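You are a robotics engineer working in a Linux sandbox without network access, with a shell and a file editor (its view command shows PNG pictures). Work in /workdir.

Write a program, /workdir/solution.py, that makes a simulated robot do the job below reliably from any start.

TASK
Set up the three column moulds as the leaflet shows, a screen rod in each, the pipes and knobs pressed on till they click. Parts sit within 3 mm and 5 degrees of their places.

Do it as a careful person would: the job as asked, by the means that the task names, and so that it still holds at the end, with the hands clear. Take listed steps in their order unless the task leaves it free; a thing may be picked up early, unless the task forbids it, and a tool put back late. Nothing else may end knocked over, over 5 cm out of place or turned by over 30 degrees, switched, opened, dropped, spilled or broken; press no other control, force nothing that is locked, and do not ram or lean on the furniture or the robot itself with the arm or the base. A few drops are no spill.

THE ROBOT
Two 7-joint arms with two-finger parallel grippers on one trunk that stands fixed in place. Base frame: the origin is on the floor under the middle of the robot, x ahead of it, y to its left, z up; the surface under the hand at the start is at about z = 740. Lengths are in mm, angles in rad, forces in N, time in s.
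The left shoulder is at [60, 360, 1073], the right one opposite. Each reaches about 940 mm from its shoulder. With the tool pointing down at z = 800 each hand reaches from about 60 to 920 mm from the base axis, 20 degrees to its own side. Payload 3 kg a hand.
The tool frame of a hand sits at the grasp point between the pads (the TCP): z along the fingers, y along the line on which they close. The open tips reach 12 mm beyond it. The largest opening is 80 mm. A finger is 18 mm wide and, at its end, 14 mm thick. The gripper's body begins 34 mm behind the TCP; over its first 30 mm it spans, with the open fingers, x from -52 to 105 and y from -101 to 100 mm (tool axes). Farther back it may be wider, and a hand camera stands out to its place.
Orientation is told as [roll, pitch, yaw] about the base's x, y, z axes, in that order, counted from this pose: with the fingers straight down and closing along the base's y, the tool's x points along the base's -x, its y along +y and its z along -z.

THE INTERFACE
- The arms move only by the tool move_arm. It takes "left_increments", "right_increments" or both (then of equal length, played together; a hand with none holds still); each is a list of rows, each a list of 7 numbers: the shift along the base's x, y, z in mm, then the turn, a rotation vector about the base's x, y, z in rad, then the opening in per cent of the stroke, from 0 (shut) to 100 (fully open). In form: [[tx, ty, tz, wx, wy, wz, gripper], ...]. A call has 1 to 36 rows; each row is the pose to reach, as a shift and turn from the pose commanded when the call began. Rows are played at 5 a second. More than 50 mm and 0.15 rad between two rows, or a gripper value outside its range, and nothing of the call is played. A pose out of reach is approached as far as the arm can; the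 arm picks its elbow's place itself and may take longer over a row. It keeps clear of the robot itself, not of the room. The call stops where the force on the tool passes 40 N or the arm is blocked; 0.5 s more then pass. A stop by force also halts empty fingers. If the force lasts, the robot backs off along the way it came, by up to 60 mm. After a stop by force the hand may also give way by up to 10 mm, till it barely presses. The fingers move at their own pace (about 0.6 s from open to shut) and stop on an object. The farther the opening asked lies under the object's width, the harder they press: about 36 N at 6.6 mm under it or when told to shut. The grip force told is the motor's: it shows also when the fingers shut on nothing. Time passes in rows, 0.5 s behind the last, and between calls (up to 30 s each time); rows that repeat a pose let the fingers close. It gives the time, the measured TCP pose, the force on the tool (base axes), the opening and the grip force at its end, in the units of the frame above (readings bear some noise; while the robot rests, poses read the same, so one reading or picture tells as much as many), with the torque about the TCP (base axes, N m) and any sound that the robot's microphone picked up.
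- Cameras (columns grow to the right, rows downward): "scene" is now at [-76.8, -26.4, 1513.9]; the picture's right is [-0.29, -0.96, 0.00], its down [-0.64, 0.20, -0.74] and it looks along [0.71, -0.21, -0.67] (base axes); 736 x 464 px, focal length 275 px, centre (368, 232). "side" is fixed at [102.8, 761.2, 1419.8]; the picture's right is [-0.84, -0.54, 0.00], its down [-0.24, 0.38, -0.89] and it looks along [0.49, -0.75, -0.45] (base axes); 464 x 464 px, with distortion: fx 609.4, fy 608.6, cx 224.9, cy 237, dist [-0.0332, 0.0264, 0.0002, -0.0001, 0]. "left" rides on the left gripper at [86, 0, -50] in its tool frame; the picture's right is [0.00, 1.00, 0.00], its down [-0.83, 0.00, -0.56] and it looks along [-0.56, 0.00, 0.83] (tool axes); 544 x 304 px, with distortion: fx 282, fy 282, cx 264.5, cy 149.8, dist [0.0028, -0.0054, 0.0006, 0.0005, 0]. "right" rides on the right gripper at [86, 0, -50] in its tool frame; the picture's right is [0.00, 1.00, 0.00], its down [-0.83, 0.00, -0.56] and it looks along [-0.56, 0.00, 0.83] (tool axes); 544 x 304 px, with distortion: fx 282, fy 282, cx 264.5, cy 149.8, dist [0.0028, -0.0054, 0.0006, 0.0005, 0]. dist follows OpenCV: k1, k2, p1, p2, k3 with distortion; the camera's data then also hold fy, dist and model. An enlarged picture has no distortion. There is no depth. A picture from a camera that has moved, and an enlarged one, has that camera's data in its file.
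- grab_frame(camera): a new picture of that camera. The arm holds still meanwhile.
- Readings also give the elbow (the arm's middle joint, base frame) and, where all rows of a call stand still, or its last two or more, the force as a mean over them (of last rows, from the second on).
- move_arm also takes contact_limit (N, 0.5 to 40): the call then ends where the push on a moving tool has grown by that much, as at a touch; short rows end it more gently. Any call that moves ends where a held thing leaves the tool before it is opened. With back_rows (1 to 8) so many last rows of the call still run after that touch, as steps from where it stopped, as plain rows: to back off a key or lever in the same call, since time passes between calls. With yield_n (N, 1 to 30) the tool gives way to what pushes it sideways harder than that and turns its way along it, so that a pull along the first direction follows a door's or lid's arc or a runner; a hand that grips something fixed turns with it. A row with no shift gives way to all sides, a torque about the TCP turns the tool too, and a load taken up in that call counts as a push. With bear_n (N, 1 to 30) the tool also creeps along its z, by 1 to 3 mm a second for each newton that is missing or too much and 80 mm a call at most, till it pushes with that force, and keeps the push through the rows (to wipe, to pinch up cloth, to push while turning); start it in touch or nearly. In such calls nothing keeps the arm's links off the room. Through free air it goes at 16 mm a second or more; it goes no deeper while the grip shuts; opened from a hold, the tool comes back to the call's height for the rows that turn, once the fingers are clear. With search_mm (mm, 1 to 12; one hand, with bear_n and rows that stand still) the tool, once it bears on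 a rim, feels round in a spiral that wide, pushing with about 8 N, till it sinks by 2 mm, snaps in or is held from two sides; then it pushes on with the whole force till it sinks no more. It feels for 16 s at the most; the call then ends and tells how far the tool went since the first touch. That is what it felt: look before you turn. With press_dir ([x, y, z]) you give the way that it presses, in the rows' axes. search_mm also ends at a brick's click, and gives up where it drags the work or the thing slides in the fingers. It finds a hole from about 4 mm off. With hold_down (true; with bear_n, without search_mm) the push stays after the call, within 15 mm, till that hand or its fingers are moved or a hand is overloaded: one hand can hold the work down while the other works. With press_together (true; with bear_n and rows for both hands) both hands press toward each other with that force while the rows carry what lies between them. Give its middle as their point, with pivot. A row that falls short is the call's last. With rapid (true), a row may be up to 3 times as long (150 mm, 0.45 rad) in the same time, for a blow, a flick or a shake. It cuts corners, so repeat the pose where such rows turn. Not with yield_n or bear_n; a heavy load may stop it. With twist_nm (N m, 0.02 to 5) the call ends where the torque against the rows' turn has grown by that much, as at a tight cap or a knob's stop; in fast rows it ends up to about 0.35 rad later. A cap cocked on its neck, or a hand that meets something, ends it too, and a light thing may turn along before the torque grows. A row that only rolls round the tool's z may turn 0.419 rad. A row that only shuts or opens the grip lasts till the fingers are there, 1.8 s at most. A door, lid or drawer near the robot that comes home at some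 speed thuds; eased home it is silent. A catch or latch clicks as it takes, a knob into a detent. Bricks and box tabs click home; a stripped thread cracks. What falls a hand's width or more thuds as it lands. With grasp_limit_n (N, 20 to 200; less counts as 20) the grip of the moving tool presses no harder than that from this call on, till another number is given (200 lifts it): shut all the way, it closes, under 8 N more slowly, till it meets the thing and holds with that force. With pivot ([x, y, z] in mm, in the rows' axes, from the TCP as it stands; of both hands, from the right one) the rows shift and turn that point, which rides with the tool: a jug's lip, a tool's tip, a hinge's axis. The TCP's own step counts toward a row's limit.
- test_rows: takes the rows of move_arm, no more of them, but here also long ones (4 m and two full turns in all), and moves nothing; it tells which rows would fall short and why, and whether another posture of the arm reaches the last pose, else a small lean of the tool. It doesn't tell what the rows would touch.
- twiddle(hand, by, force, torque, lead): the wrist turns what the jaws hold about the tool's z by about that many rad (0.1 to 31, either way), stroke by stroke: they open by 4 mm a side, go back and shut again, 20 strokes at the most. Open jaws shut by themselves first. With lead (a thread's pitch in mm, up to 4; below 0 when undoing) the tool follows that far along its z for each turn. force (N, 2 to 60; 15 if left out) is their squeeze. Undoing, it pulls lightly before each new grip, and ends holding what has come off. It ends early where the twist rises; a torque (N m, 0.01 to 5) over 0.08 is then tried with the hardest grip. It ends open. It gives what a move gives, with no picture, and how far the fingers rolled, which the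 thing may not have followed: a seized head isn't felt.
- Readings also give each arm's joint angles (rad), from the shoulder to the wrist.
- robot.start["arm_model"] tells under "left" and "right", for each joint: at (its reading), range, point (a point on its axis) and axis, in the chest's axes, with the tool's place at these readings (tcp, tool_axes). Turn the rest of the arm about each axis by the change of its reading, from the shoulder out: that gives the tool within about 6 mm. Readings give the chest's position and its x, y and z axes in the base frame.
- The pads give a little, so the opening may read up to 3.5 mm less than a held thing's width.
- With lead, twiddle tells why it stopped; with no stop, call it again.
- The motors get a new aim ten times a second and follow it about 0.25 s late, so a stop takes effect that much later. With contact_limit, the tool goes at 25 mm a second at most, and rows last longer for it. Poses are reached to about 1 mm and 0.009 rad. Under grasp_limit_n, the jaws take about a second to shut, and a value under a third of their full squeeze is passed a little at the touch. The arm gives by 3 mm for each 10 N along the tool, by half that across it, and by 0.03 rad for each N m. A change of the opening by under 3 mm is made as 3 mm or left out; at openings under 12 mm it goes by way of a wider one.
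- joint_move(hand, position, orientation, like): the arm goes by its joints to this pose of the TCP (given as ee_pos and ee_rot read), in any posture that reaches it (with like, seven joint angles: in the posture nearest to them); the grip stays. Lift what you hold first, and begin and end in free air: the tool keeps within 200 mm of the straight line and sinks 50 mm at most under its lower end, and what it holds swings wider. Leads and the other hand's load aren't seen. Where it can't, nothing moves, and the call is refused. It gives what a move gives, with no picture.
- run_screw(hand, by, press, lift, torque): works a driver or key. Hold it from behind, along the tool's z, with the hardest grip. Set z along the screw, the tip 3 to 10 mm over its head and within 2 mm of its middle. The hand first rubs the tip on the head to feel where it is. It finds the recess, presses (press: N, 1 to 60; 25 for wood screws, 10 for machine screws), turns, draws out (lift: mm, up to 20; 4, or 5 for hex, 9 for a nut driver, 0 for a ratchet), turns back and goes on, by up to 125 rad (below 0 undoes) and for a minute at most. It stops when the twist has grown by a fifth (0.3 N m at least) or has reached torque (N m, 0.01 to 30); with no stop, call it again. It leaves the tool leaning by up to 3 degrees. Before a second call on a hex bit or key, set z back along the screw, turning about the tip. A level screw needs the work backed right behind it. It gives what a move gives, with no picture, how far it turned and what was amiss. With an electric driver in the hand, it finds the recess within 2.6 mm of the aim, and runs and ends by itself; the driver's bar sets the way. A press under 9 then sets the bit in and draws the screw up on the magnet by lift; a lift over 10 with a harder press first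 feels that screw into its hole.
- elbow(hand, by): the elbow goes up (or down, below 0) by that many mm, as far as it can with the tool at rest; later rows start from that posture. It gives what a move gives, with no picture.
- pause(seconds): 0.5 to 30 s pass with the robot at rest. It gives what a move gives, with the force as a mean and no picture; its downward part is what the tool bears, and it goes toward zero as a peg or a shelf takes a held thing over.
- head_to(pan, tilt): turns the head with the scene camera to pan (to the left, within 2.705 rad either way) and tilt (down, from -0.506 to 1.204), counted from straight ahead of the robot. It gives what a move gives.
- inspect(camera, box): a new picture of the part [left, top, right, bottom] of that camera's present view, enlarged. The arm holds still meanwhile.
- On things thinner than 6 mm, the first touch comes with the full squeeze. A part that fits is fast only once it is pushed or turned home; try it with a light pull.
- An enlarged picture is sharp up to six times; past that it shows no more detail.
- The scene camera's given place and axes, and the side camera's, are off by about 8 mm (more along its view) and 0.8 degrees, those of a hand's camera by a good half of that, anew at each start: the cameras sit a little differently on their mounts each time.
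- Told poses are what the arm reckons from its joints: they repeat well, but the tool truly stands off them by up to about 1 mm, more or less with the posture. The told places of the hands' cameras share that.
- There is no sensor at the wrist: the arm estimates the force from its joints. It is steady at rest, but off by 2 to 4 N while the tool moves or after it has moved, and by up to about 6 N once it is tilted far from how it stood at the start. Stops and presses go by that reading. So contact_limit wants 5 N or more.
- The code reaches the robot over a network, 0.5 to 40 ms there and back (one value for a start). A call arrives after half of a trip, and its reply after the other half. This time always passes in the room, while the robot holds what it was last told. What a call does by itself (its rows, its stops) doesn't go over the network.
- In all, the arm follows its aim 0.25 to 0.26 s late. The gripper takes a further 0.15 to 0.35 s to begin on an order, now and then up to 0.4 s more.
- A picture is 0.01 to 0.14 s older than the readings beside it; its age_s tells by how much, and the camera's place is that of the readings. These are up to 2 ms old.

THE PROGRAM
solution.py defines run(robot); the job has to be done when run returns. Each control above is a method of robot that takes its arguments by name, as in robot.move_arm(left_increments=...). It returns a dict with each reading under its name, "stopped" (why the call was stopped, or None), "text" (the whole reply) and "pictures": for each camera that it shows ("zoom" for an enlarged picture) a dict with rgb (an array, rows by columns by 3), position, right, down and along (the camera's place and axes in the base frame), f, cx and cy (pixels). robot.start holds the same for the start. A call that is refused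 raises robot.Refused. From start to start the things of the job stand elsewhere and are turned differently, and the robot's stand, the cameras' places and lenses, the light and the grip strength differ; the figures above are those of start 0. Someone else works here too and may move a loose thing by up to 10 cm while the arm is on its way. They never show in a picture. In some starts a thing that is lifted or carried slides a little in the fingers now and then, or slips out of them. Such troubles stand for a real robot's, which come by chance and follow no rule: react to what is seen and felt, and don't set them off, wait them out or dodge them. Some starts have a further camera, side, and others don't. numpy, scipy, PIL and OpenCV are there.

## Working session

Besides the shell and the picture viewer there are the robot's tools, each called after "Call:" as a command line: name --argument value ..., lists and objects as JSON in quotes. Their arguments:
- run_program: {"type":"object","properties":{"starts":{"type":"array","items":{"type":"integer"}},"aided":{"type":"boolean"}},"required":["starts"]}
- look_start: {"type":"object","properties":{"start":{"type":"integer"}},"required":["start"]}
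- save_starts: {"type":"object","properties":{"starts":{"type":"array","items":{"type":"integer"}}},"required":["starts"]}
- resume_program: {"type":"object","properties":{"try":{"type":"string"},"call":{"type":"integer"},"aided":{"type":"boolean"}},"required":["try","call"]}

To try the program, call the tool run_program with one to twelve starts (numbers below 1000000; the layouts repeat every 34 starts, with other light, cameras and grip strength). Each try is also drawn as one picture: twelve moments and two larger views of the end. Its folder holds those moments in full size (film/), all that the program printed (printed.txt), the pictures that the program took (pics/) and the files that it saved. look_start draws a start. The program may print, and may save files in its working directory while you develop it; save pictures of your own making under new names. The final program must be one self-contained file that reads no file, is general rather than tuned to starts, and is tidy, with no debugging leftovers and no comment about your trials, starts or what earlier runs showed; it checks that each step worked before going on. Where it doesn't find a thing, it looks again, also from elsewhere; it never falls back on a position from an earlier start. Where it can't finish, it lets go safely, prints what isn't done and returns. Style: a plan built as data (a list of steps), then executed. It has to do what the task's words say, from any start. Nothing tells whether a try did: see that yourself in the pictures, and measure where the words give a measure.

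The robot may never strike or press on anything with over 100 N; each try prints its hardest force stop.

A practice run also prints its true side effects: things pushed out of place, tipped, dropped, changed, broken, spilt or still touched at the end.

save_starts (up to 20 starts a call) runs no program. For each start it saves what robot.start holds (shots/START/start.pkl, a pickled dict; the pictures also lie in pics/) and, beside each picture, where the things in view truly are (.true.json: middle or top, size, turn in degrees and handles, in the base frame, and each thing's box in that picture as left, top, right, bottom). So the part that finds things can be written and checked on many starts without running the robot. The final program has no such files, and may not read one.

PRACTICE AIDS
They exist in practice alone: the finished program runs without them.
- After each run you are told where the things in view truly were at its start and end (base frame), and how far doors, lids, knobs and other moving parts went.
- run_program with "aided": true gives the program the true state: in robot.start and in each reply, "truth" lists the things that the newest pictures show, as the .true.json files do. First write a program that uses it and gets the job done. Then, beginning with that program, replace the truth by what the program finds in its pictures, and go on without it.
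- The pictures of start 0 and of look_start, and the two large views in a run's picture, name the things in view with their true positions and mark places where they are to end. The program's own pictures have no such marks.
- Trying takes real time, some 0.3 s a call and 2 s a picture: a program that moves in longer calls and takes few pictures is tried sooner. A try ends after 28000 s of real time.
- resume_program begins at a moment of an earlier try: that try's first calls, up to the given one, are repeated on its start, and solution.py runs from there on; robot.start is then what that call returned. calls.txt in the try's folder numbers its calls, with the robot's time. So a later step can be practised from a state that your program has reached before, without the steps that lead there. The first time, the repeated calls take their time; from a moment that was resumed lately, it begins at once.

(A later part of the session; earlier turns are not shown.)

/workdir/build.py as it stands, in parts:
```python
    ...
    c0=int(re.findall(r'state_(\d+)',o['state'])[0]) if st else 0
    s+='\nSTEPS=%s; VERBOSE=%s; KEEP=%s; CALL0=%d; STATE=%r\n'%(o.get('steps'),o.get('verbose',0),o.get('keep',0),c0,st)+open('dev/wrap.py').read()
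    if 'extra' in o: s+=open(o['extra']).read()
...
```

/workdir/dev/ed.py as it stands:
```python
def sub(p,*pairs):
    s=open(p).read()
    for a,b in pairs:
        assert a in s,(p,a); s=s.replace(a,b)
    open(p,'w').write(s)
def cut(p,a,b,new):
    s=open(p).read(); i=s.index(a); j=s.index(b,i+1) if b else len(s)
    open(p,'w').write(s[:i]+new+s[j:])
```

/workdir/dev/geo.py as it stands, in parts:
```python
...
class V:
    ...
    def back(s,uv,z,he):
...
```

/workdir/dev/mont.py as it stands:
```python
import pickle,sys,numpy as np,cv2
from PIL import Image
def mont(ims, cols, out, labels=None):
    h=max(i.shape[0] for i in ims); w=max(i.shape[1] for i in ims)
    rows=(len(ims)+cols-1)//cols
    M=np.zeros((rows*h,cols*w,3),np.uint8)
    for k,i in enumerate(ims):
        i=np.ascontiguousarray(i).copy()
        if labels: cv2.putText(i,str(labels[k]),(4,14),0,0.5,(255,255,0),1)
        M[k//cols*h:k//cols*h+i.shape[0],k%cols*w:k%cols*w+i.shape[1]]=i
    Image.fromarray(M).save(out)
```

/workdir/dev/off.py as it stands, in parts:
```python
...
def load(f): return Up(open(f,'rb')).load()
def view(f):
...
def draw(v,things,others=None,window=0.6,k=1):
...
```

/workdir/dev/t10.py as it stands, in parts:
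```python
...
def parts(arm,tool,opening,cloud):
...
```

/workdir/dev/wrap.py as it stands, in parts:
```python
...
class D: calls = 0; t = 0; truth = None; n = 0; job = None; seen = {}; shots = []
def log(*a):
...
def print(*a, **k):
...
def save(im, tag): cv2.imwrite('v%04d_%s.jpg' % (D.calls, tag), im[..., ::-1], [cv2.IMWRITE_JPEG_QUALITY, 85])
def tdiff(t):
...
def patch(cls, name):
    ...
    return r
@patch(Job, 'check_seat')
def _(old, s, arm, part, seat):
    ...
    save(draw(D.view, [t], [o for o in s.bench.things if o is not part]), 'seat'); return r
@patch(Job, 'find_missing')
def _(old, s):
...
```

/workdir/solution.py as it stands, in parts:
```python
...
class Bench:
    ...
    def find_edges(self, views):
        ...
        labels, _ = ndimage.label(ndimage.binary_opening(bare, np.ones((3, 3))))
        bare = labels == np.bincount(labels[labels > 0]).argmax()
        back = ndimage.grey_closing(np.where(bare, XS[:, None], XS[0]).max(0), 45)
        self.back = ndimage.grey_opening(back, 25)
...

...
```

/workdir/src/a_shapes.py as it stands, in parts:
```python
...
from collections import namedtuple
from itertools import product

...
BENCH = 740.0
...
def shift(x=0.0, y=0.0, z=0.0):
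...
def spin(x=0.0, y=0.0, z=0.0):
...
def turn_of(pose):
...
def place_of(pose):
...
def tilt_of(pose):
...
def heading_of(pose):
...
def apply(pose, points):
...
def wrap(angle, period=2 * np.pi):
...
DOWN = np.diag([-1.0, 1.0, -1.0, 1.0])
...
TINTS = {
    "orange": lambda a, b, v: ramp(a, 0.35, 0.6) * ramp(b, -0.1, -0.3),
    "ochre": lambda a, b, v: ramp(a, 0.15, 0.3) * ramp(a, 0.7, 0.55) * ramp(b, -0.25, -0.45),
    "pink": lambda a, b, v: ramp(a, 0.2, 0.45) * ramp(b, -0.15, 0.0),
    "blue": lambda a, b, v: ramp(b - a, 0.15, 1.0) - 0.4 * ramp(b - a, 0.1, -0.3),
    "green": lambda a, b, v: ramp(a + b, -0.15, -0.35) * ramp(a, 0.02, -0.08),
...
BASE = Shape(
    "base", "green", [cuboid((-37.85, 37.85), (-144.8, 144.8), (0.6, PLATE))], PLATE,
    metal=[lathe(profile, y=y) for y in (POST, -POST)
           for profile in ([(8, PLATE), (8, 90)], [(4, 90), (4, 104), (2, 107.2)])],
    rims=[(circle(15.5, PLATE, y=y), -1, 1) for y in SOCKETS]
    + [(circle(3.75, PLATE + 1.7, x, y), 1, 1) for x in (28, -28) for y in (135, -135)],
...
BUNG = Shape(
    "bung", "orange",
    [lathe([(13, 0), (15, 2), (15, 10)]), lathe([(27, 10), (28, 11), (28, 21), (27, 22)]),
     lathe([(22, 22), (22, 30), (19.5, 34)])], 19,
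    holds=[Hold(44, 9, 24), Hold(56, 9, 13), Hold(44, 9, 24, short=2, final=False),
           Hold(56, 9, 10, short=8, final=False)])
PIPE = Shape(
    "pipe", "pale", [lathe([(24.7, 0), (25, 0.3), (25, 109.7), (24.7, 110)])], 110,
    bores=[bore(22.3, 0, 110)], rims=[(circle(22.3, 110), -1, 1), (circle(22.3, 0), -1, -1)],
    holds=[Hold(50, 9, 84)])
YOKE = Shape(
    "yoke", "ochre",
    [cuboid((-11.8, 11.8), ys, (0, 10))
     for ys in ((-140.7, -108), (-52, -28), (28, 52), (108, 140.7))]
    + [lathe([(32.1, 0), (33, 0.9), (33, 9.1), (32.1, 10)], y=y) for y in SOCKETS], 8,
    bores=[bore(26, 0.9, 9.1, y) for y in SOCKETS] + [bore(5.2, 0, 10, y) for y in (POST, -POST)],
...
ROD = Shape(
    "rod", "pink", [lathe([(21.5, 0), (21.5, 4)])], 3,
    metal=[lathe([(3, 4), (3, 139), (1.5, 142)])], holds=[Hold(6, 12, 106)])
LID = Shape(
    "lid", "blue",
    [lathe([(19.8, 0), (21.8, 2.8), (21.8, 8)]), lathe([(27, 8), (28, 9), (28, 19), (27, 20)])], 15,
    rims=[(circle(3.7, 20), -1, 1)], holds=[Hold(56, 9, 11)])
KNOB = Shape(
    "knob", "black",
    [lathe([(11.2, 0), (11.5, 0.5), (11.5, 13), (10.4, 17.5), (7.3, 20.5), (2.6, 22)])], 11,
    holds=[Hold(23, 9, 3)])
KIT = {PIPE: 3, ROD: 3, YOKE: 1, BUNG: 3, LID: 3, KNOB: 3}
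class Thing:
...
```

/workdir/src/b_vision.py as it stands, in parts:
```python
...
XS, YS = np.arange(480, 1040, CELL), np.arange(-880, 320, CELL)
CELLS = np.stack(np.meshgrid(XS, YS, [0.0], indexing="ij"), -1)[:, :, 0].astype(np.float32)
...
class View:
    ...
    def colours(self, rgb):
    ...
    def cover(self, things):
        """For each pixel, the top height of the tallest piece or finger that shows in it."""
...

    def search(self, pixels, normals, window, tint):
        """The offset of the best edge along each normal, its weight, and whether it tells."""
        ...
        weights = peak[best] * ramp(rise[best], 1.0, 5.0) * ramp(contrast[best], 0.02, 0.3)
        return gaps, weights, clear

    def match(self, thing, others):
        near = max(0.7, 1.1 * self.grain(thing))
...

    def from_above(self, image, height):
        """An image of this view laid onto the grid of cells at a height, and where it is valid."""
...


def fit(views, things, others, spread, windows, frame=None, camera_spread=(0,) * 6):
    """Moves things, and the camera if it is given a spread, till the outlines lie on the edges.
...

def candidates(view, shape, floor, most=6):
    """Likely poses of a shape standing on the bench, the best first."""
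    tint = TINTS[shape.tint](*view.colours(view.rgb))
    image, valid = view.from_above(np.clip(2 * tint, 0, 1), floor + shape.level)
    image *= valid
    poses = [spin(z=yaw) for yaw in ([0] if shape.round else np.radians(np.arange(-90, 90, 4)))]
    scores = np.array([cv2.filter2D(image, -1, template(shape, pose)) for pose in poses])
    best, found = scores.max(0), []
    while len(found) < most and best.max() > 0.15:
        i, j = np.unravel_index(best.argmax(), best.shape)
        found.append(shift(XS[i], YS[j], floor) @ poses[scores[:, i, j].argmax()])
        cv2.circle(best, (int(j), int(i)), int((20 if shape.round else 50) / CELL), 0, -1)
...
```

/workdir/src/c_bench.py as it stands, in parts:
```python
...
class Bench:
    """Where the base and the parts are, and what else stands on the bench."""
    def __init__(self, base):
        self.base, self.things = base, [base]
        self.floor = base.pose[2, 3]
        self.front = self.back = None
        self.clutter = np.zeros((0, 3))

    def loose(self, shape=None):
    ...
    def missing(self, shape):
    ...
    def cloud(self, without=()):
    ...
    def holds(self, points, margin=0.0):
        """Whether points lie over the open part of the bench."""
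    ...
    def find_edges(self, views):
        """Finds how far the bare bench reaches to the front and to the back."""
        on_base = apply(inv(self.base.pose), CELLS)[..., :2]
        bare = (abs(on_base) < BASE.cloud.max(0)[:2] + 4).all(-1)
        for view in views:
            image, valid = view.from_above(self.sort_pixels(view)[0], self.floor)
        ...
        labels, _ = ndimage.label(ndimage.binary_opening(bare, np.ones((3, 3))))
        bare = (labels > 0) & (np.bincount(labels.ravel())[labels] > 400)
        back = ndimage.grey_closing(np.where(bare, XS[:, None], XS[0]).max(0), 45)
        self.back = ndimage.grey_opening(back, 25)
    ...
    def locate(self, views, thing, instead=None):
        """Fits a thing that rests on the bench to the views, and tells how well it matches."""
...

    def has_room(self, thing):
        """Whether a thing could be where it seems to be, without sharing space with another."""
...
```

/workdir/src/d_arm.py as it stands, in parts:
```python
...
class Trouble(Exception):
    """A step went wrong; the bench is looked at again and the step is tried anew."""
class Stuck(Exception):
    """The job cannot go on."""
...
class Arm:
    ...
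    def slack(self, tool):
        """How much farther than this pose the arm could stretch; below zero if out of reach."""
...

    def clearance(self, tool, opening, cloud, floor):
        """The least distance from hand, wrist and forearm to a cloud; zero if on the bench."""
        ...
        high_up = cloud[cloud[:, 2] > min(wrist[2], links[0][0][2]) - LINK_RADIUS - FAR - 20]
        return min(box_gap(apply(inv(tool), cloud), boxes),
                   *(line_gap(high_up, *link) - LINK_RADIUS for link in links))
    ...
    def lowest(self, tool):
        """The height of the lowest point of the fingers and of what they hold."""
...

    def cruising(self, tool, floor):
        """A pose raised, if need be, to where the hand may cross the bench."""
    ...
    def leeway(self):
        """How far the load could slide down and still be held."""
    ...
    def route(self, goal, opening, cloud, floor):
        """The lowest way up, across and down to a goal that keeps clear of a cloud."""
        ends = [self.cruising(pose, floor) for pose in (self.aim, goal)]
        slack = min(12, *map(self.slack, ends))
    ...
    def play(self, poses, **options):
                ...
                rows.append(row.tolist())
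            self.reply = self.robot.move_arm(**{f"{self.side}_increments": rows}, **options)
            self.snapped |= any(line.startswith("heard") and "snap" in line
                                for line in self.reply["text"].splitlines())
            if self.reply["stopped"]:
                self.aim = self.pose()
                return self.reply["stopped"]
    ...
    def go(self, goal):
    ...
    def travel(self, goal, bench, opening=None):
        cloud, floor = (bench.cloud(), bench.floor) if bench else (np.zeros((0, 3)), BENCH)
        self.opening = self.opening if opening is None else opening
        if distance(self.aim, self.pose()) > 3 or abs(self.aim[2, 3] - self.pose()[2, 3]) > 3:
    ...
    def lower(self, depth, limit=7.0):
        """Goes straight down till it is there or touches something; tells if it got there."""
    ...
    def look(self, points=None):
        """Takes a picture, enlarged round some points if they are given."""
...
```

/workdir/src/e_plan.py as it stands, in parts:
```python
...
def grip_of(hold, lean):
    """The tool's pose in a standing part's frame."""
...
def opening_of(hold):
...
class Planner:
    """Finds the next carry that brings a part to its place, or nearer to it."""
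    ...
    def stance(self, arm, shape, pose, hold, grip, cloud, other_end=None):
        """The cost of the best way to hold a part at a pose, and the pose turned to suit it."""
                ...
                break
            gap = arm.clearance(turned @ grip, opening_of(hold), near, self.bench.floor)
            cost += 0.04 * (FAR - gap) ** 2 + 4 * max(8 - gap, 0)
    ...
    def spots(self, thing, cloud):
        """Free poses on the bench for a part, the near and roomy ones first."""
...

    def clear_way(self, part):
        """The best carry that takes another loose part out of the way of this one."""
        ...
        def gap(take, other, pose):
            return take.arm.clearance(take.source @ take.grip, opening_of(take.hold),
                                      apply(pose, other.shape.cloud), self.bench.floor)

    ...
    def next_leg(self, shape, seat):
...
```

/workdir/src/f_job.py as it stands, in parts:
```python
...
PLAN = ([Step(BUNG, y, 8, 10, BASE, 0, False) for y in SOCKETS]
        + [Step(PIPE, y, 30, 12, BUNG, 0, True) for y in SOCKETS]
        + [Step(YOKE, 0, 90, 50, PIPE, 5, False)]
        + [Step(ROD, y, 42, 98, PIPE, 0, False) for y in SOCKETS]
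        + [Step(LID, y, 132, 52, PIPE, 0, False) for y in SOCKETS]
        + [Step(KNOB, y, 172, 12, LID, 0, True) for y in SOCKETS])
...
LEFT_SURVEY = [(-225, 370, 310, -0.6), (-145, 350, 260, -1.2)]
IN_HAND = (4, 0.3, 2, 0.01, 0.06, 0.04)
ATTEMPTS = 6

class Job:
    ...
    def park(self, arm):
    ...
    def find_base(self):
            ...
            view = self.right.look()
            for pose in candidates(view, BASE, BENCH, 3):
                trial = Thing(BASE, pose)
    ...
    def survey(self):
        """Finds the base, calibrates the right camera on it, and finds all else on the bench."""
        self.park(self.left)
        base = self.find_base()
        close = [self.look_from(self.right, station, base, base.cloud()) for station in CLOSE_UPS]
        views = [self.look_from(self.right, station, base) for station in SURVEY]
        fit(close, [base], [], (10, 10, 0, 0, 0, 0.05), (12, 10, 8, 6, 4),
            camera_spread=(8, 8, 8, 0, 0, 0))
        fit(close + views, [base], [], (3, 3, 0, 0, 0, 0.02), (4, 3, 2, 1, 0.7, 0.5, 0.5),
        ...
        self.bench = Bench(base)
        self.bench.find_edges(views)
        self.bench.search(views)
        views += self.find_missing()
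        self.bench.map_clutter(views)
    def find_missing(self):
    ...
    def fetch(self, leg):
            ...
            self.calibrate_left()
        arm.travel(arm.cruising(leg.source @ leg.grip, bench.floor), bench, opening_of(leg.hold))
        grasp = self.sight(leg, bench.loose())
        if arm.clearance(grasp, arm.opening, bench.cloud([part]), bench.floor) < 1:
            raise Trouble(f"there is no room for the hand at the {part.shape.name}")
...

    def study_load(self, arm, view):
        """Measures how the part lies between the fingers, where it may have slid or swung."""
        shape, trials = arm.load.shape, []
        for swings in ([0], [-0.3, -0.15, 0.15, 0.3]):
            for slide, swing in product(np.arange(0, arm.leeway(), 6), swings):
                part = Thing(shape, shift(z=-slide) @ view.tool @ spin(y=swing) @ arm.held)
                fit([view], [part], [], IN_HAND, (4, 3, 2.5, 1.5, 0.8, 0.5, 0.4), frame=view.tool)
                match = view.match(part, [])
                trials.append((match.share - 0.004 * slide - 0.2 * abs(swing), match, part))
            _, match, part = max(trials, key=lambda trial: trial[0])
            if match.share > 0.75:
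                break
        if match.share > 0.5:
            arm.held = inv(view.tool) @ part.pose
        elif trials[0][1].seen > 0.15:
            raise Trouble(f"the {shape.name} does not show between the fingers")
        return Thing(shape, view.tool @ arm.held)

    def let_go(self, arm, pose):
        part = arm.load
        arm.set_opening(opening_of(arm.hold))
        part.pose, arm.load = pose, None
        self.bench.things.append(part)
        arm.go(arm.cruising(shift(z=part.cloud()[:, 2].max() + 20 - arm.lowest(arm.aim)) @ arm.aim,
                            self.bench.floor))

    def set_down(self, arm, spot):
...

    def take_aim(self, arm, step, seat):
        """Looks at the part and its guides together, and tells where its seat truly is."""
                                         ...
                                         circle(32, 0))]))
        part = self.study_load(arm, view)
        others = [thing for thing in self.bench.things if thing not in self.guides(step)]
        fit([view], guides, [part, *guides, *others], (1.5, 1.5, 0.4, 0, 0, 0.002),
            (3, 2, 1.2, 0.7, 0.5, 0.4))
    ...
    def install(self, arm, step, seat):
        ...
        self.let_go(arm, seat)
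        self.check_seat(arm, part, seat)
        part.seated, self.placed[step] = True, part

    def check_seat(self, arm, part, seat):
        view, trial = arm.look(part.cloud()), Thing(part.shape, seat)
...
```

```bash
cd /workdir && cat > /tmp/e1.py <<'E'
exec(open('dev/ed.py').read())
sub('src/b_vision.py',
("""        return gaps, weights, clear

    def match""","""        return gaps, weights, clear | (weights > 0.5) & (tint is not None)

    def match"""))
sub('src/f_job.py',
("trials.append((match.share - 0.004 * slide - 0.2 * abs(swing), match, part))",
 """score = match.seen * (2 * match.share - 1) * (1 - 0.004 * slide - 0.2 * abs(swing))
                trials.append((score, match, part))"""))
E
python /tmp/e1.py && cat > dev/t17.py <<'E'
exec(open('dev/off.py').read())
class A: pass
ims=[]
for s in (0,1,4,5,6,7,8):
  for f in sorted(glob.glob(f'runs/011_start{s}/view_*.pkl')):
    v=view(f)
    if v.load is None: continue
    a=A(); a.load=v.load; a.held=v.held; lw={BUNG:10,PIPE:26,ROD:36,YOKE:7.5,LID:9,KNOB:19}[v.load.shape]; a.leeway=lambda:lw
    try: p=Job.study_load(None,a,v)
    except Trouble as e: print(f,e); continue
    mid=apply(p.pose,(0,0,p.shape.height/2)); x=min([x for x in v.truth if x['name'].split()[-1]==p.shape.name],key=lambda x:norm(mid-x['centre']))
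    if norm(mid-x['centre'])>2.2 or p.shape is KNOB: print(f[-21:],p.shape.name,place_of(p.pose)-place_of(v.tool@v.held),'tilt %.1f/%s'%(np.degrees(tilt_of(p.pose)),x['tilt']),'err',mid-x['centre'],'%.2f %.2f'%v.match(p,[]))
    if p.shape is KNOB and s in (4,5): ims.append(draw(v,[p]))
mont(ims,2,'pics/m.png')
for s in (0,1,4,5,6,7,8,9):
    fs=sorted(glob.glob(f'runs/011_start{s}/view_*.pkl')); V=[view(f) for f in fs[:12]]; cam=V[-1].camera; th=V[-1].things
    for v in V: v.camera=cam
    b=Bench(th[0]); W=[v for v in V if v.things is None][-6:]
    tr={(x['name'],tuple(x['centre'])):x for v in W for x in v.truth}.values(); out=''
    for sh in KIT:
        good={};bad=[]
        for v in W:
            for pose in candidates(v,sh,740):
                t=Thing(sh,pose); m=b.locate([v],t)
                near=[tuple(x['centre']) for x in tr if x['name'].split()[-1]==sh.name and norm(place_of(t.pose)[:2]-x['centre'][:2])<8]
                if near: good[near[0]]=max(good.get(near[0],0),m.merit)
                elif m.share>.5: bad.append((round(m.merit,2),round(m.share,2),place_of(t.pose)[:2].round().tolist()))
        out+=' %s %d min %.2f bad %s'%(sh.name,len(good),min(good.values()),['%.2f %.2f %s'%x for x in sorted(bad)[-1:]])
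    print(s,out)
E
python dev/t17.py
```

```text
_start0/view_0076.pkl bung [-1.5   1.05 -3.61] tilt 2.3/0 err [-1.44 -0.02 -3.42] 0.60 1.00
_start0/view_0288.pkl knob [-0.42 -0.22  1.27] tilt 0.2/0 err [ 0.36 -0.43  0.77] 0.39 1.00
_start0/view_0309.pkl knob [-0.89 -0.27  1.1 ] tilt 0.3/0 err [-0.11 -0.16  0.2 ] 0.36 1.00
_start0/view_0330.pkl knob [-0.51 -0.01  0.97] tilt 0.4/0 err [-0.19  0.35  0.97] 0.38 1.00
_start1/view_0143.pkl pipe [ 1.27  1.2  -4.18] tilt 1.9/0 err [ 0.38  0.11 -3.91] 0.39 0.99
_start1/view_0234.pkl rod [-41.44  -8.42 -21.77] tilt 20.1/18 err [ 3.1   0.85 -0.97] 0.81 1.00
_start4/view_0301.pkl knob [ 5.43  0.73 -4.2 ] tilt 0.5/0 err [ 5.52 -0.26 -5.  ] 0.26 1.00
_start4/view_0322.pkl knob [ 0.74 -0.    0.05] tilt 0.3/1 err [ 0.13 -0.82 -0.65] 0.26 1.00
_start4/view_0344.pkl knob [ 4.85  0.03 -4.32] tilt 0.4/0 err [ 5.06 -0.51 -4.82] 0.27 1.00
_start5/view_0122.pkl pipe [ 0.94  1.35 -5.07] tilt 1.8/0 err [ 0.38 -1.03 -4.59] 0.37 0.98
_start5/view_0295.pkl knob [ 5.25  0.66 -4.24] tilt 0.6/0 err [ 6.25  0.56 -4.14] 0.21 0.86
_start6/view_0073.pkl bung [-0.94  2.69 -1.49] tilt 4.2/1 err [-0.95  0.73 -1.93] 0.57 0.90
_start7/view_0149.pkl pipe [ 1.83 -2.91 -4.93] tilt 2.2/0 err [-0.53  0.11 -5.37] 0.39 0.99
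0  pipe 3 min 0.82 bad [] rod 3 min 1.00 bad [] yoke 1 min 0.86 bad ['0.66 0.83 [698.0, -405.0]'] bung 3 min 0.93 bad [] lid 3 min 0.83 bad ['0.47 0.86 [935.0, -550.0]'] knob 3 min 1.00 bad ['0.58 0.62 [890.0, 14.0]']
1  pipe 3 min 0.91 bad [] rod 3 min 0.91 bad ['0.14 0.57 [834.0, -457.0]'] yoke 1 min 0.81 bad ['0.53 0.76 [699.0, -230.0]'] bung 3 min 0.92 bad [] lid 3 min 0.85 bad ['0.47 0.85 [954.0, -564.0]'] knob 3 min 1.00 bad ['0.61 0.61 [922.0, -48.0]']
4  pipe 3 min 0.80 bad [] rod 3 min 1.00 bad [] yoke 1 min 0.89 bad ['0.61 0.82 [689.0, -235.0]'] bung 3 min 0.94 bad [] lid 3 min 0.91 bad ['0.60 0.61 [957.0, -472.0]'] knob 3 min 0.96 bad ['0.68 0.68 [904.0, -80.0]']
5  pipe 3 min 0.78 bad [] rod 3 min 1.00 bad [] yoke 1 min 0.87 bad ['0.61 0.85 [699.0, -410.0]'] bung 3 min 0.97 bad [] lid 3 min 0.81 bad ['0.46 0.87 [961.0, -572.0]'] knob 3 min 1.00 bad ['0.67 0.67 [924.0, -98.0]']
6  pipe 3 min 0.83 bad [] rod 3 min 1.00 bad [] yoke 1 min 0.86 bad ['0.56 0.77 [716.0, -419.0]'] bung 3 min 0.90 bad [] lid 3 min 0.89 bad ['0.58 0.60 [992.0, -547.0]'] knob 3 min 0.97 bad ['0.65 0.65 [752.0, -21.0]']
7  pipe 3 min 0.87 bad [] rod 3 min 1.00 bad ['0.29 0.79 [846.0, -497.0]'] yoke 1 min 0.89 bad ['0.59 0.82 [738.0, -388.0]'] bung 3 min 0.96 bad [] lid 3 min 0.91 bad ['0.45 0.57 [973.0, -568.0]'] knob 2 min 0.90 bad ['0.64 0.64 [788.0, -104.0]']
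8  pipe 3 min 0.89 bad [] rod 3 min 1.00 bad [] yoke 1 min 0.79 bad ['0.60 0.83 [688.0, -395.0]'] bung 3 min 0.99 bad [] lid 3 min 0.87 bad ['0.53 0.53 [987.0, -525.0]'] knob 3 min 0.96 bad ['0.59 0.76 [975.0, -149.0]']
9  pipe 3 min 0.71 bad [] rod 3 min 1.00 bad [] yoke 1 min 0.84 bad ['0.55 0.72 [713.0, -238.0]'] bung 3 min 0.97 bad [] lid 3 min 0.86 bad ['0.51 0.51 [814.0, -603.0]'] knob 3 min 0.90 bad ['0.57 0.57 [877.0, -127.0]']
```

View /workdir/pics/m.png

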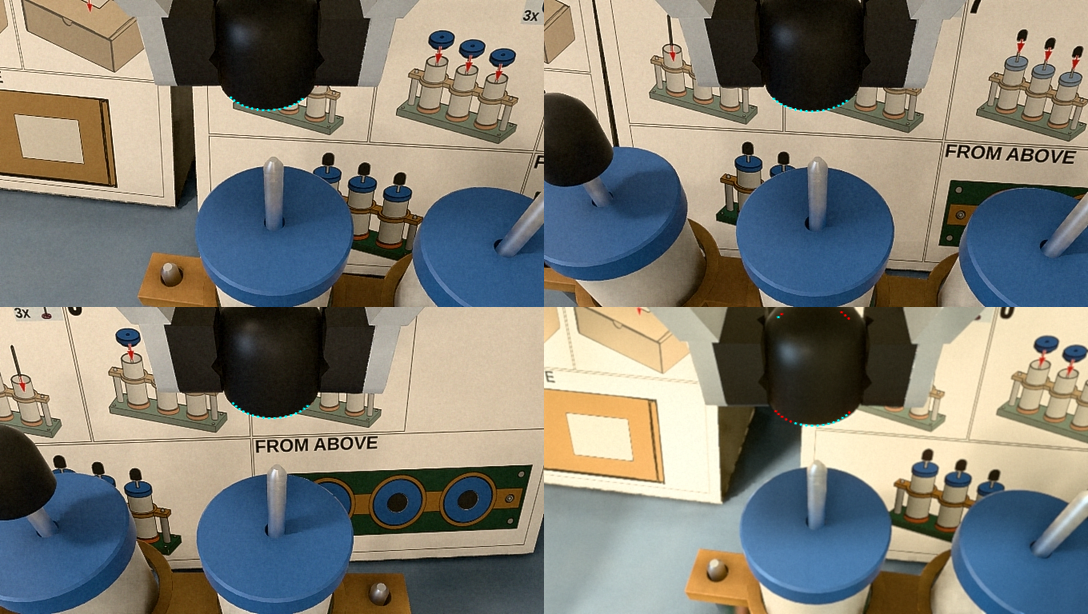

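```bash
cd /workdir && cat > /tmp/e1.py <<'E'
exec(open('dev/ed.py').read())
sub('src/b_vision.py',
('''def candidates(view, shape, floor, most=6):
    """Likely poses of a shape standing on the bench, the best first."""
    tint = TINTS[shape.tint](*view.colours(view.rgb))
    image, valid = view.from_above(np.clip(2 * tint, 0, 1), floor + shape.level)
    image *= valid
''','''def candidates(view, shape, known, allowed=True, most=6):
    """Likely poses of a shape standing on the bench, the best first."""
    image, valid = view.from_above(view.unknown(shape.tint, known), BENCH + shape.level)
    image *= valid
'''),
("best, found = scores.max(0), []","best, found = scores.max(0) * allowed, []"),
("shift(XS[i], YS[j], floor)","shift(XS[i], YS[j], BENCH)"),
('''    def from_above(self''','''    def unknown(self, tint, known):
        """How far each pixel has a tint, where no known thing accounts for it."""
        return np.clip(2 * TINTS[tint](*self.colours(self.rgb)), 0, 1) * (self.cover(known) == 0)

    def from_above(self'''))
sub('src/c_bench.py',
("""        self.floor = base.pose[2, 3]
        self.front = self.back = None
""","""        self.front, self.back = np.full(len(YS), XS[0]), np.full(len(YS), XS[-1])
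"""),
("""        on_base = apply(inv(self.base.pose), CELLS)[..., :2]
        bare = (abs(on_base) < BASE.cloud.max(0)[:2] + 4).all(-1)
""","""        parts = cKDTree(self.cloud()[:, :2])
        bare = parts.query(CELLS[..., :2], distance_upper_bound=8)[0] < 8
"""),
("""        bare = (labels > 0) & (np.bincount(labels.ravel())[labels] > 400)
""","""        bare = labels == np.bincount(labels[labels > 0]).argmax()
"""),
("self.floor","BENCH"))
cut('src/c_bench.py','    def search(','    def has_room(','''    def search(self, views, least=0.35):
        """Looks for the parts whose places are not known."""
        for shape in filter(self.missing, KIT):
            trials = []
            for view in views:
                for pose in candidates(view, shape, self.things, self.holds(CELLS, -10)):
                    trial = Thing(shape, pose)
                    trials.append((self.locate([view], trial), trial))
            for match, trial in sorted(trials, key=lambda pair: -pair[0].merit):
                if (self.missing(shape) and match.share > 0.72 and match.merit > least
                        and self.has_room(trial)):
                    self.locate(views, trial)
                    self.things.append(trial)

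''')
sub('src/d_arm.py',(", cloud, floor)",", cloud)"),("cruising(self, tool, floor)","cruising(self, tool)"),("cruising(pose, floor)","cruising(pose)"),
("        cloud, floor = (bench.cloud(), bench.floor) if bench else (np.zeros((0, 3)), BENCH)\n","        cloud = bench.cloud() if bench else np.zeros((0, 3))\n"),
("floor","BENCH"))
sub('src/e_plan.py',("near, self.bench.floor)","near)"),("other.shape.cloud), self.bench.floor)","other.shape.cloud))"),("bench.floor","BENCH"))
sub('src/f_job.py',("candidates(view, BASE, BENCH, 3)","candidates(view, BASE, [], most=3)"),
("""        self.bench.find_edges(views)
        self.bench.search(views)
""","""        self.bench.search(views, least=0.7)
        self.bench.find_edges(views)
        self.bench.search(views)
"""),
("leg.source @ leg.grip, bench.floor)","leg.source @ leg.grip)"),("bench.cloud([part]), bench.floor)","bench.cloud([part]))"),
("""        arm.go(arm.cruising(shift(z=part.cloud()[:, 2].max() + 20 - arm.lowest(arm.aim)) @ arm.aim,
                            self.bench.floor))
""","""        clear = part.cloud()[:, 2].max() + 20 - arm.lowest(arm.aim)
        arm.go(arm.cruising(shift(z=clear) @ arm.aim))
"""),("self.bench.floor","BENCH"),
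("IN_HAND = (4, 0.3, 2, 0.01, 0.06, 0.04)","IN_HAND = (1.2, 0.3, 3, 0.01, 0.06, 0.04)"))
cut('src/f_job.py','    def study_load(','    def let_go(','''    def study_load(self, arm, view):
        """Measures how the part lies between the fingers, where it may have slid or swung."""
        shape, trials = arm.load.shape, []
        axes = shift(*place_of(view.tool)) @ spin(z=heading_of(view.tool))
        slides = np.arange(0, arm.leeway(), 6)
        for guesses in ([(0, 0)], product(slides, [0]), product(slides, (-0.3, -0.15, 0.15, 0.3))):
            for slide, swing in guesses:
                part = Thing(shape, axes @ spin(y=swing) @ shift(z=-slide) @ inv(axes)
                             @ view.tool @ arm.held)
                fit([view], [part], [], IN_HAND, (4, 3, 2.5, 1.5, 0.8, 0.5, 0.4), frame=axes)
                match = view.match(part, [])
                trials.append((match.share - 0.008 * slide - 0.3 * abs(swing), match, part))
            _, match, part = max(trials, key=lambda trial: trial[0])
            if match.share > 0.8:
                break
        if match.share > 0.5:
            arm.held = inv(view.tool) @ part.pose
        elif trials[0][1].seen > 0.15:
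            raise Trouble(f"the {shape.name} does not show between the fingers")
        return Thing(shape, view.tool @ arm.held)

''')
E
python /tmp/e1.py && grep -n floor src/*.py; python - <<'E'
s=open('/workdir/dev/t17.py').read()
s=s[:s.index("    b=Bench(th[0])")]+'''    b=Bench(th[0]); W=[v for v in V if v.things is None][-6:]; t0=time.time()
    b.search(W,.7); m1=[k.name for k in KIT if b.missing(k)]; b.find_edges(W); b.search(W)
    tr=list({(x['name'],tuple(x['centre'])):x for v in W for x in v.truth}.values())
    err=max(min(norm(place_of(t.pose)[:2]-x['centre'][:2]) for x in tr if x['name'].split()[-1]==t.shape.name) for t in b.loose())
    print(s,m1,[k.name for k in KIT if b.missing(k)],'err %.1f'%err,'%.0fs'%(time.time()-t0),b.back[60:520:20].astype(int))
'''
open('/workdir/dev/t17.py','w').write(s)
E
python dev/t17.py
```

```text
_start0/view_0152.pkl pipe [-0.08  0.15  1.27] tilt 0.2/0 err [-0.85 -0.08  2.07] 0.29 0.93
_start0/view_0288.pkl knob [-0.36 -0.2   1.22] tilt 0.1/0 err [ 0.44 -0.42  0.73] 0.39 1.00
_start0/view_0309.pkl knob [-0.48 -0.17  0.82] tilt 0.3/0 err [ 0.28 -0.06 -0.08] 0.38 1.00
_start0/view_0330.pkl knob [-0.45 -0.01  0.91] tilt 0.5/0 err [-0.11  0.35  0.91] 0.38 1.00
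_start1/view_0234.pkl rod [-44.17  -8.49 -14.45] tilt 19.2/18 err [-0.62  0.4   6.72] 0.75 0.98
_start4/view_0301.pkl knob [ 0.08 -0.05  0.34] tilt 0.3/0 err [ 0.23 -1.02 -0.46] 0.25 1.00
_start4/view_0322.pkl knob [ 0.2  -0.08  0.52] tilt 0.3/1 err [-0.42 -0.89 -0.18] 0.27 1.00
_start4/view_0344.pkl knob [-0.06  0.   -0.23] tilt 0.1/0 err [ 0.2  -0.54 -0.73] 0.27 1.00
_start5/view_0295.pkl knob [ 4.09  0.51 -0.38] tilt 16.7/0 err [ 2.1   0.01 -0.74] 0.18 0.83
0 [] [] err 1.3 7s [1038 1038 1038 1038  880  880  880  882  884  888  892  896  900  902  904  964  930  930  930  928  928  928  930]
1 [] [] err 1.8 7s [1038 1038 1038 1038  896  896  896  900  906  908  912  916  920  924 1038 1038  932  932  930  930  930  930  932]
4 [] [] err 1.7 7s [1038 1038 1038 1038 1038  906  904  900  900  896  894  892  890  888  888  930  930  930  930  930  930  930  930]
5 [] [] err 1.5 7s [1038 1038 1038  986  906  904  904  902  902  900  896  896  894  894  968  968  934  932  924  924  924  930  930]
6 [] [] err 2.3 7s [1038 1038 1038 1038  926  920  916  912  906  902  896  892  890  890  932  994  928  928  928  928  926  926  928]
7 [] [] err 1.1 7s [1038 1038 1038 1036  918  916  916  916  916  916  918  918  920  920 1038 1038  932  932  932  930  930  930  930]
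8 [] [] err 2.1 7s [1038 1038 1038 1038  926  920  916  910  906  900  896  890  886  886  886  932  928  928  928  928  928  928  928]
9 [] [] err 2.2 7s [1038 1038 1038 1028  886  886  886  884  878  878  900  908  912  916  920  932  926  926  926  924  924  924  926]
```

```bash
cd /workdir && cat > /tmp/e1.py <<'E'
exec(open('dev/ed.py').read())
cut('src/f_job.py','            if match.share > 0.8:','    def let_go(','''            if match.share > 0.8 or match.seen < 0.2:
                break
        if match.share < 0.5 and match.seen >= 0.2:
            raise Trouble(f"the {shape.name} does not show between the fingers")
        arm.held = inv(view.tool) @ part.pose
        return part

''')
E
python /tmp/e1.py; python dev/t17.py | grep -v missing | head -10; grep -n -A12 "test_rows" dev/exp*.py | head -60
```

```text
_start0/view_0152.pkl pipe [-0.08  0.15  1.27] tilt 0.2/0 err [-0.85 -0.08  2.07] 0.29 0.93
_start0/view_0288.pkl knob [-0.36 -0.2   1.22] tilt 0.1/0 err [ 0.44 -0.42  0.73] 0.39 1.00
_start0/view_0309.pkl knob [-0.48 -0.17  0.82] tilt 0.3/0 err [ 0.28 -0.06 -0.08] 0.38 1.00
_start0/view_0330.pkl knob [-0.45 -0.01  0.91] tilt 0.5/0 err [-0.11  0.35  0.91] 0.38 1.00
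_start1/view_0234.pkl rod [-44.17  -8.49 -14.45] tilt 19.2/18 err [-0.62  0.4   6.72] 0.75 0.98
_start4/view_0301.pkl knob [ 0.08 -0.05  0.34] tilt 0.3/0 err [ 0.23 -1.02 -0.46] 0.25 1.00
_start4/view_0322.pkl knob [ 0.2  -0.08  0.52] tilt 0.3/1 err [-0.42 -0.89 -0.18] 0.27 1.00
_start4/view_0344.pkl knob [-0.06  0.   -0.23] tilt 0.1/0 err [ 0.2  -0.54 -0.73] 0.27 1.00
_start5/view_0295.pkl knob [-0.02 -0.05  0.44] tilt 0.5/0 err [ 1.17 -0.13  0.54] 0.00 0.00
0 [] [] err 1.3 7s [1038 1038 1038 1038  880  880  880  882  884  888  892  896  900  902  904  964  930  930  930  928  928  928  930]
```

```bash
cd /workdir && cat > /tmp/e1.py <<'E'
exec(open('dev/ed.py').read())
sub('src/d_arm.py',
("""            self.reply = self.robot.move_arm(**{f"{self.side}_increments": rows}, **options)
""","""            try:
                self.reply = self.robot.move_arm(**{f"{self.side}_increments": rows}, **options)
            except self.robot.Refused as refusal:
                raise Trouble(f"a move was refused ({refusal})") from refusal
"""))
sub('src/e_plan.py',
("""    def clear_way(self, part):""","""    def refuge(self, arm):
        \"\"\"A free spot for the part that an arm holds.\"\"\"
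        part, cloud = Thing(arm.load.shape, arm.pose() @ arm.held), self.bench.cloud()
        puts = (self.stance(arm, part.shape, spot, arm.hold, inv(arm.held), cloud, part.pose)
                for spot in self.spots(part, cloud))
        best = min(islice(filter(None, puts), 10), key=lambda put: put[0], default=None)
        if best is None:
            raise Stuck(f"there is no room to set the {part.shape.name} down")
        return best[1]

    def clear_way(self, part):"""))
sub('src/a_shapes.py',("import product","import islice, product"))
sub('src/f_job.py',
("""            self.park(self.left)
            views.append(self.look_from(self.right, station, bench.base))
""","""            self.park(self.left)
            try:
                views.append(self.look_from(self.right, station, bench.base))
            except Trouble:
                continue
"""),
("""        part = self.study_load(arm, view)
        others""","""        part = self.study_load(arm, view)
        self.check_grip(arm, step, seat)
        others"""),
("""    def take_aim(self""","""    def check_grip(self, arm, step, seat):
        \"\"\"Makes sure that the part, as it now lies between the fingers, can still be put in.\"\"\"
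        tool = shift(z=step.drop) @ seat @ inv(arm.held)
        slid = place_of(inv(arm.held))[2] - place_of(grip_of(arm.hold, tilt_of(tool @ DOWN)))[2]
        if (tilt_of(arm.pose() @ arm.held) > 0.12 or slid > (6 if step.snaps else 12)
                or arm.slack(tool) < 0
                or arm.clearance(tool, opening_of(arm.hold), self.bench.cloud()) < 0.5):
            raise Trouble(f"the {step.shape.name} has shifted in the fingers")

    def take_aim(self"""),
("ATTEMPTS = 6","ATTEMPTS = 14"))
cut('src/f_job.py','    def check_seat(',None,'''    def check_seat(self, arm, part):
        """Looks whether a part sits in its place; if not, it counts as loose again."""
        view, trial = arm.look(part.cloud()), Thing(part.shape, part.pose)
        others = [thing for thing in self.bench.things if thing is not part]
        if view.match(trial, others).seen < 0.1:
            return
        fit([view], [trial], others, (1.5, 1.5, 1, 0.02, 0.02, 0.01), (3, 2, 1.2, 0.7, 0.5))
        if view.match(trial, others).share < 0.5:
            fit([view], [trial], others, (3, 3, 8, 0.1, 0.1, 0.01), (9, 6, 4, 2.5, 1.5, 1, 0.7))
        off = norm(place_of(trial.pose) - place_of(part.pose))
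        if view.match(trial, others).share < 0.5:
            self.bench.things.remove(part)
            raise Trouble(f"the {part.shape.name} does not show in its place")
        if off > 3 or tilt_of(trial.pose) > np.radians(5):
            part.pose = trial.pose
            raise Trouble(f"the {part.shape.name} sits badly")

    # -- working through the plan

    def free_hands(self):
        for arm in self.arms:
            if arm.load:
                self.set_down(arm, Planner(self.bench, self.arms).refuge(arm))

    def advance(self, step):
        """Makes the one carry that brings a step nearest to being done."""
        self.free_hands()
        self.find_missing()
        seat = self.bench.base.pose @ shift(0, step.y, step.seat)
        leg = Planner(self.bench, self.arms).next_leg(step.shape, shift(z=step.drop) @ seat)
        if leg is None:
            raise Stuck(f"no {step.shape.name} was found within reach")
        self.fetch(leg)
        if leg.final:
            self.install(leg.arm, step, shift(z=-step.drop) @ leg.goal)
        else:
            self.set_down(leg.arm, leg.goal)

    def perform(self, step):
        for _ in range(ATTEMPTS):
            try:
                self.advance(step)
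            except Trouble as trouble:
                print(f"Trying again, as {trouble}.")
            if step in self.placed:
                return
        raise Stuck(f"the {step.shape.name} could not be put in its place")

    def withdraw(self):
        """Sets down what is still held and takes the hands away."""
        for arm in self.arms:
            with suppress(Trouble, Stuck):
                self.free_hands()
            with suppress(Trouble):
                if arm.load:
                    arm.lower(arm.lowest(arm.pose()) - BENCH)
                    self.let_go(arm, arm.pose() @ arm.held)
            with suppress(Trouble):
                self.park(arm)


def run(robot):
    job = Job(robot)
    try:
        job.survey()
        for step in PLAN:
            job.perform(step)
    except (Trouble, Stuck) as reason:
        print(f"Giving up, as {reason}.")
    job.withdraw()
    for step in PLAN:
        if step not in job.placed:
            print(f"Not done: the {step.shape.name} at {step.y:+.0f} mm along the base.")
''')
sub('src/f_job.py',("self.check_seat(arm, part, seat)","self.check_seat(arm, part)"))
sub('src/a_shapes.py',("from itertools","from contextlib import suppress\nfrom itertools"))
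cut('dev/wrap.py',"@patch(Job, 'check_seat')","@patch(Job, 'find_missing')",'''_fit = fit
def fit(views, things, *a, **k):
    _fit(views, things, *a, **k); D.fitted = things[0]
@patch(Job, 'check_seat')
def _(old, s, arm, part):
    seat = part.pose; D.fitted = part
    try: old(s, arm, part)
    finally:
        t = D.fitted; O = [o for o in s.bench.things if o is not part]
        log('   seat', place_of(t.pose) - place_of(seat), (turn_of(t.pose @ inv(seat)) * 1000).round(), '%.2f %.2f' % D.view.match(t, O), tdiff(t))
        save(draw(D.view, [t], O), 'seat')
''')
E
python /tmp/e1.py; python build.py dev keep=1; df -h /workdir | tail -1; du -sh runs
```

```text
1555 lines
/dev/vda        252G  2.3G   79G   3% /
880M	runs
```

```bash
cd /workdir && python - <<'E'
exec(open('dev/ed.py').read())
sub('src/f_job.py',("""or slid > (6 if step.snaps else 12)
                or arm.slack(tool) < 0
""","""or step.snaps and slid > 6 or arm.slack(tool) < 0
"""))
E
python build.py dev keep=1
```

```text
1554 lines
```

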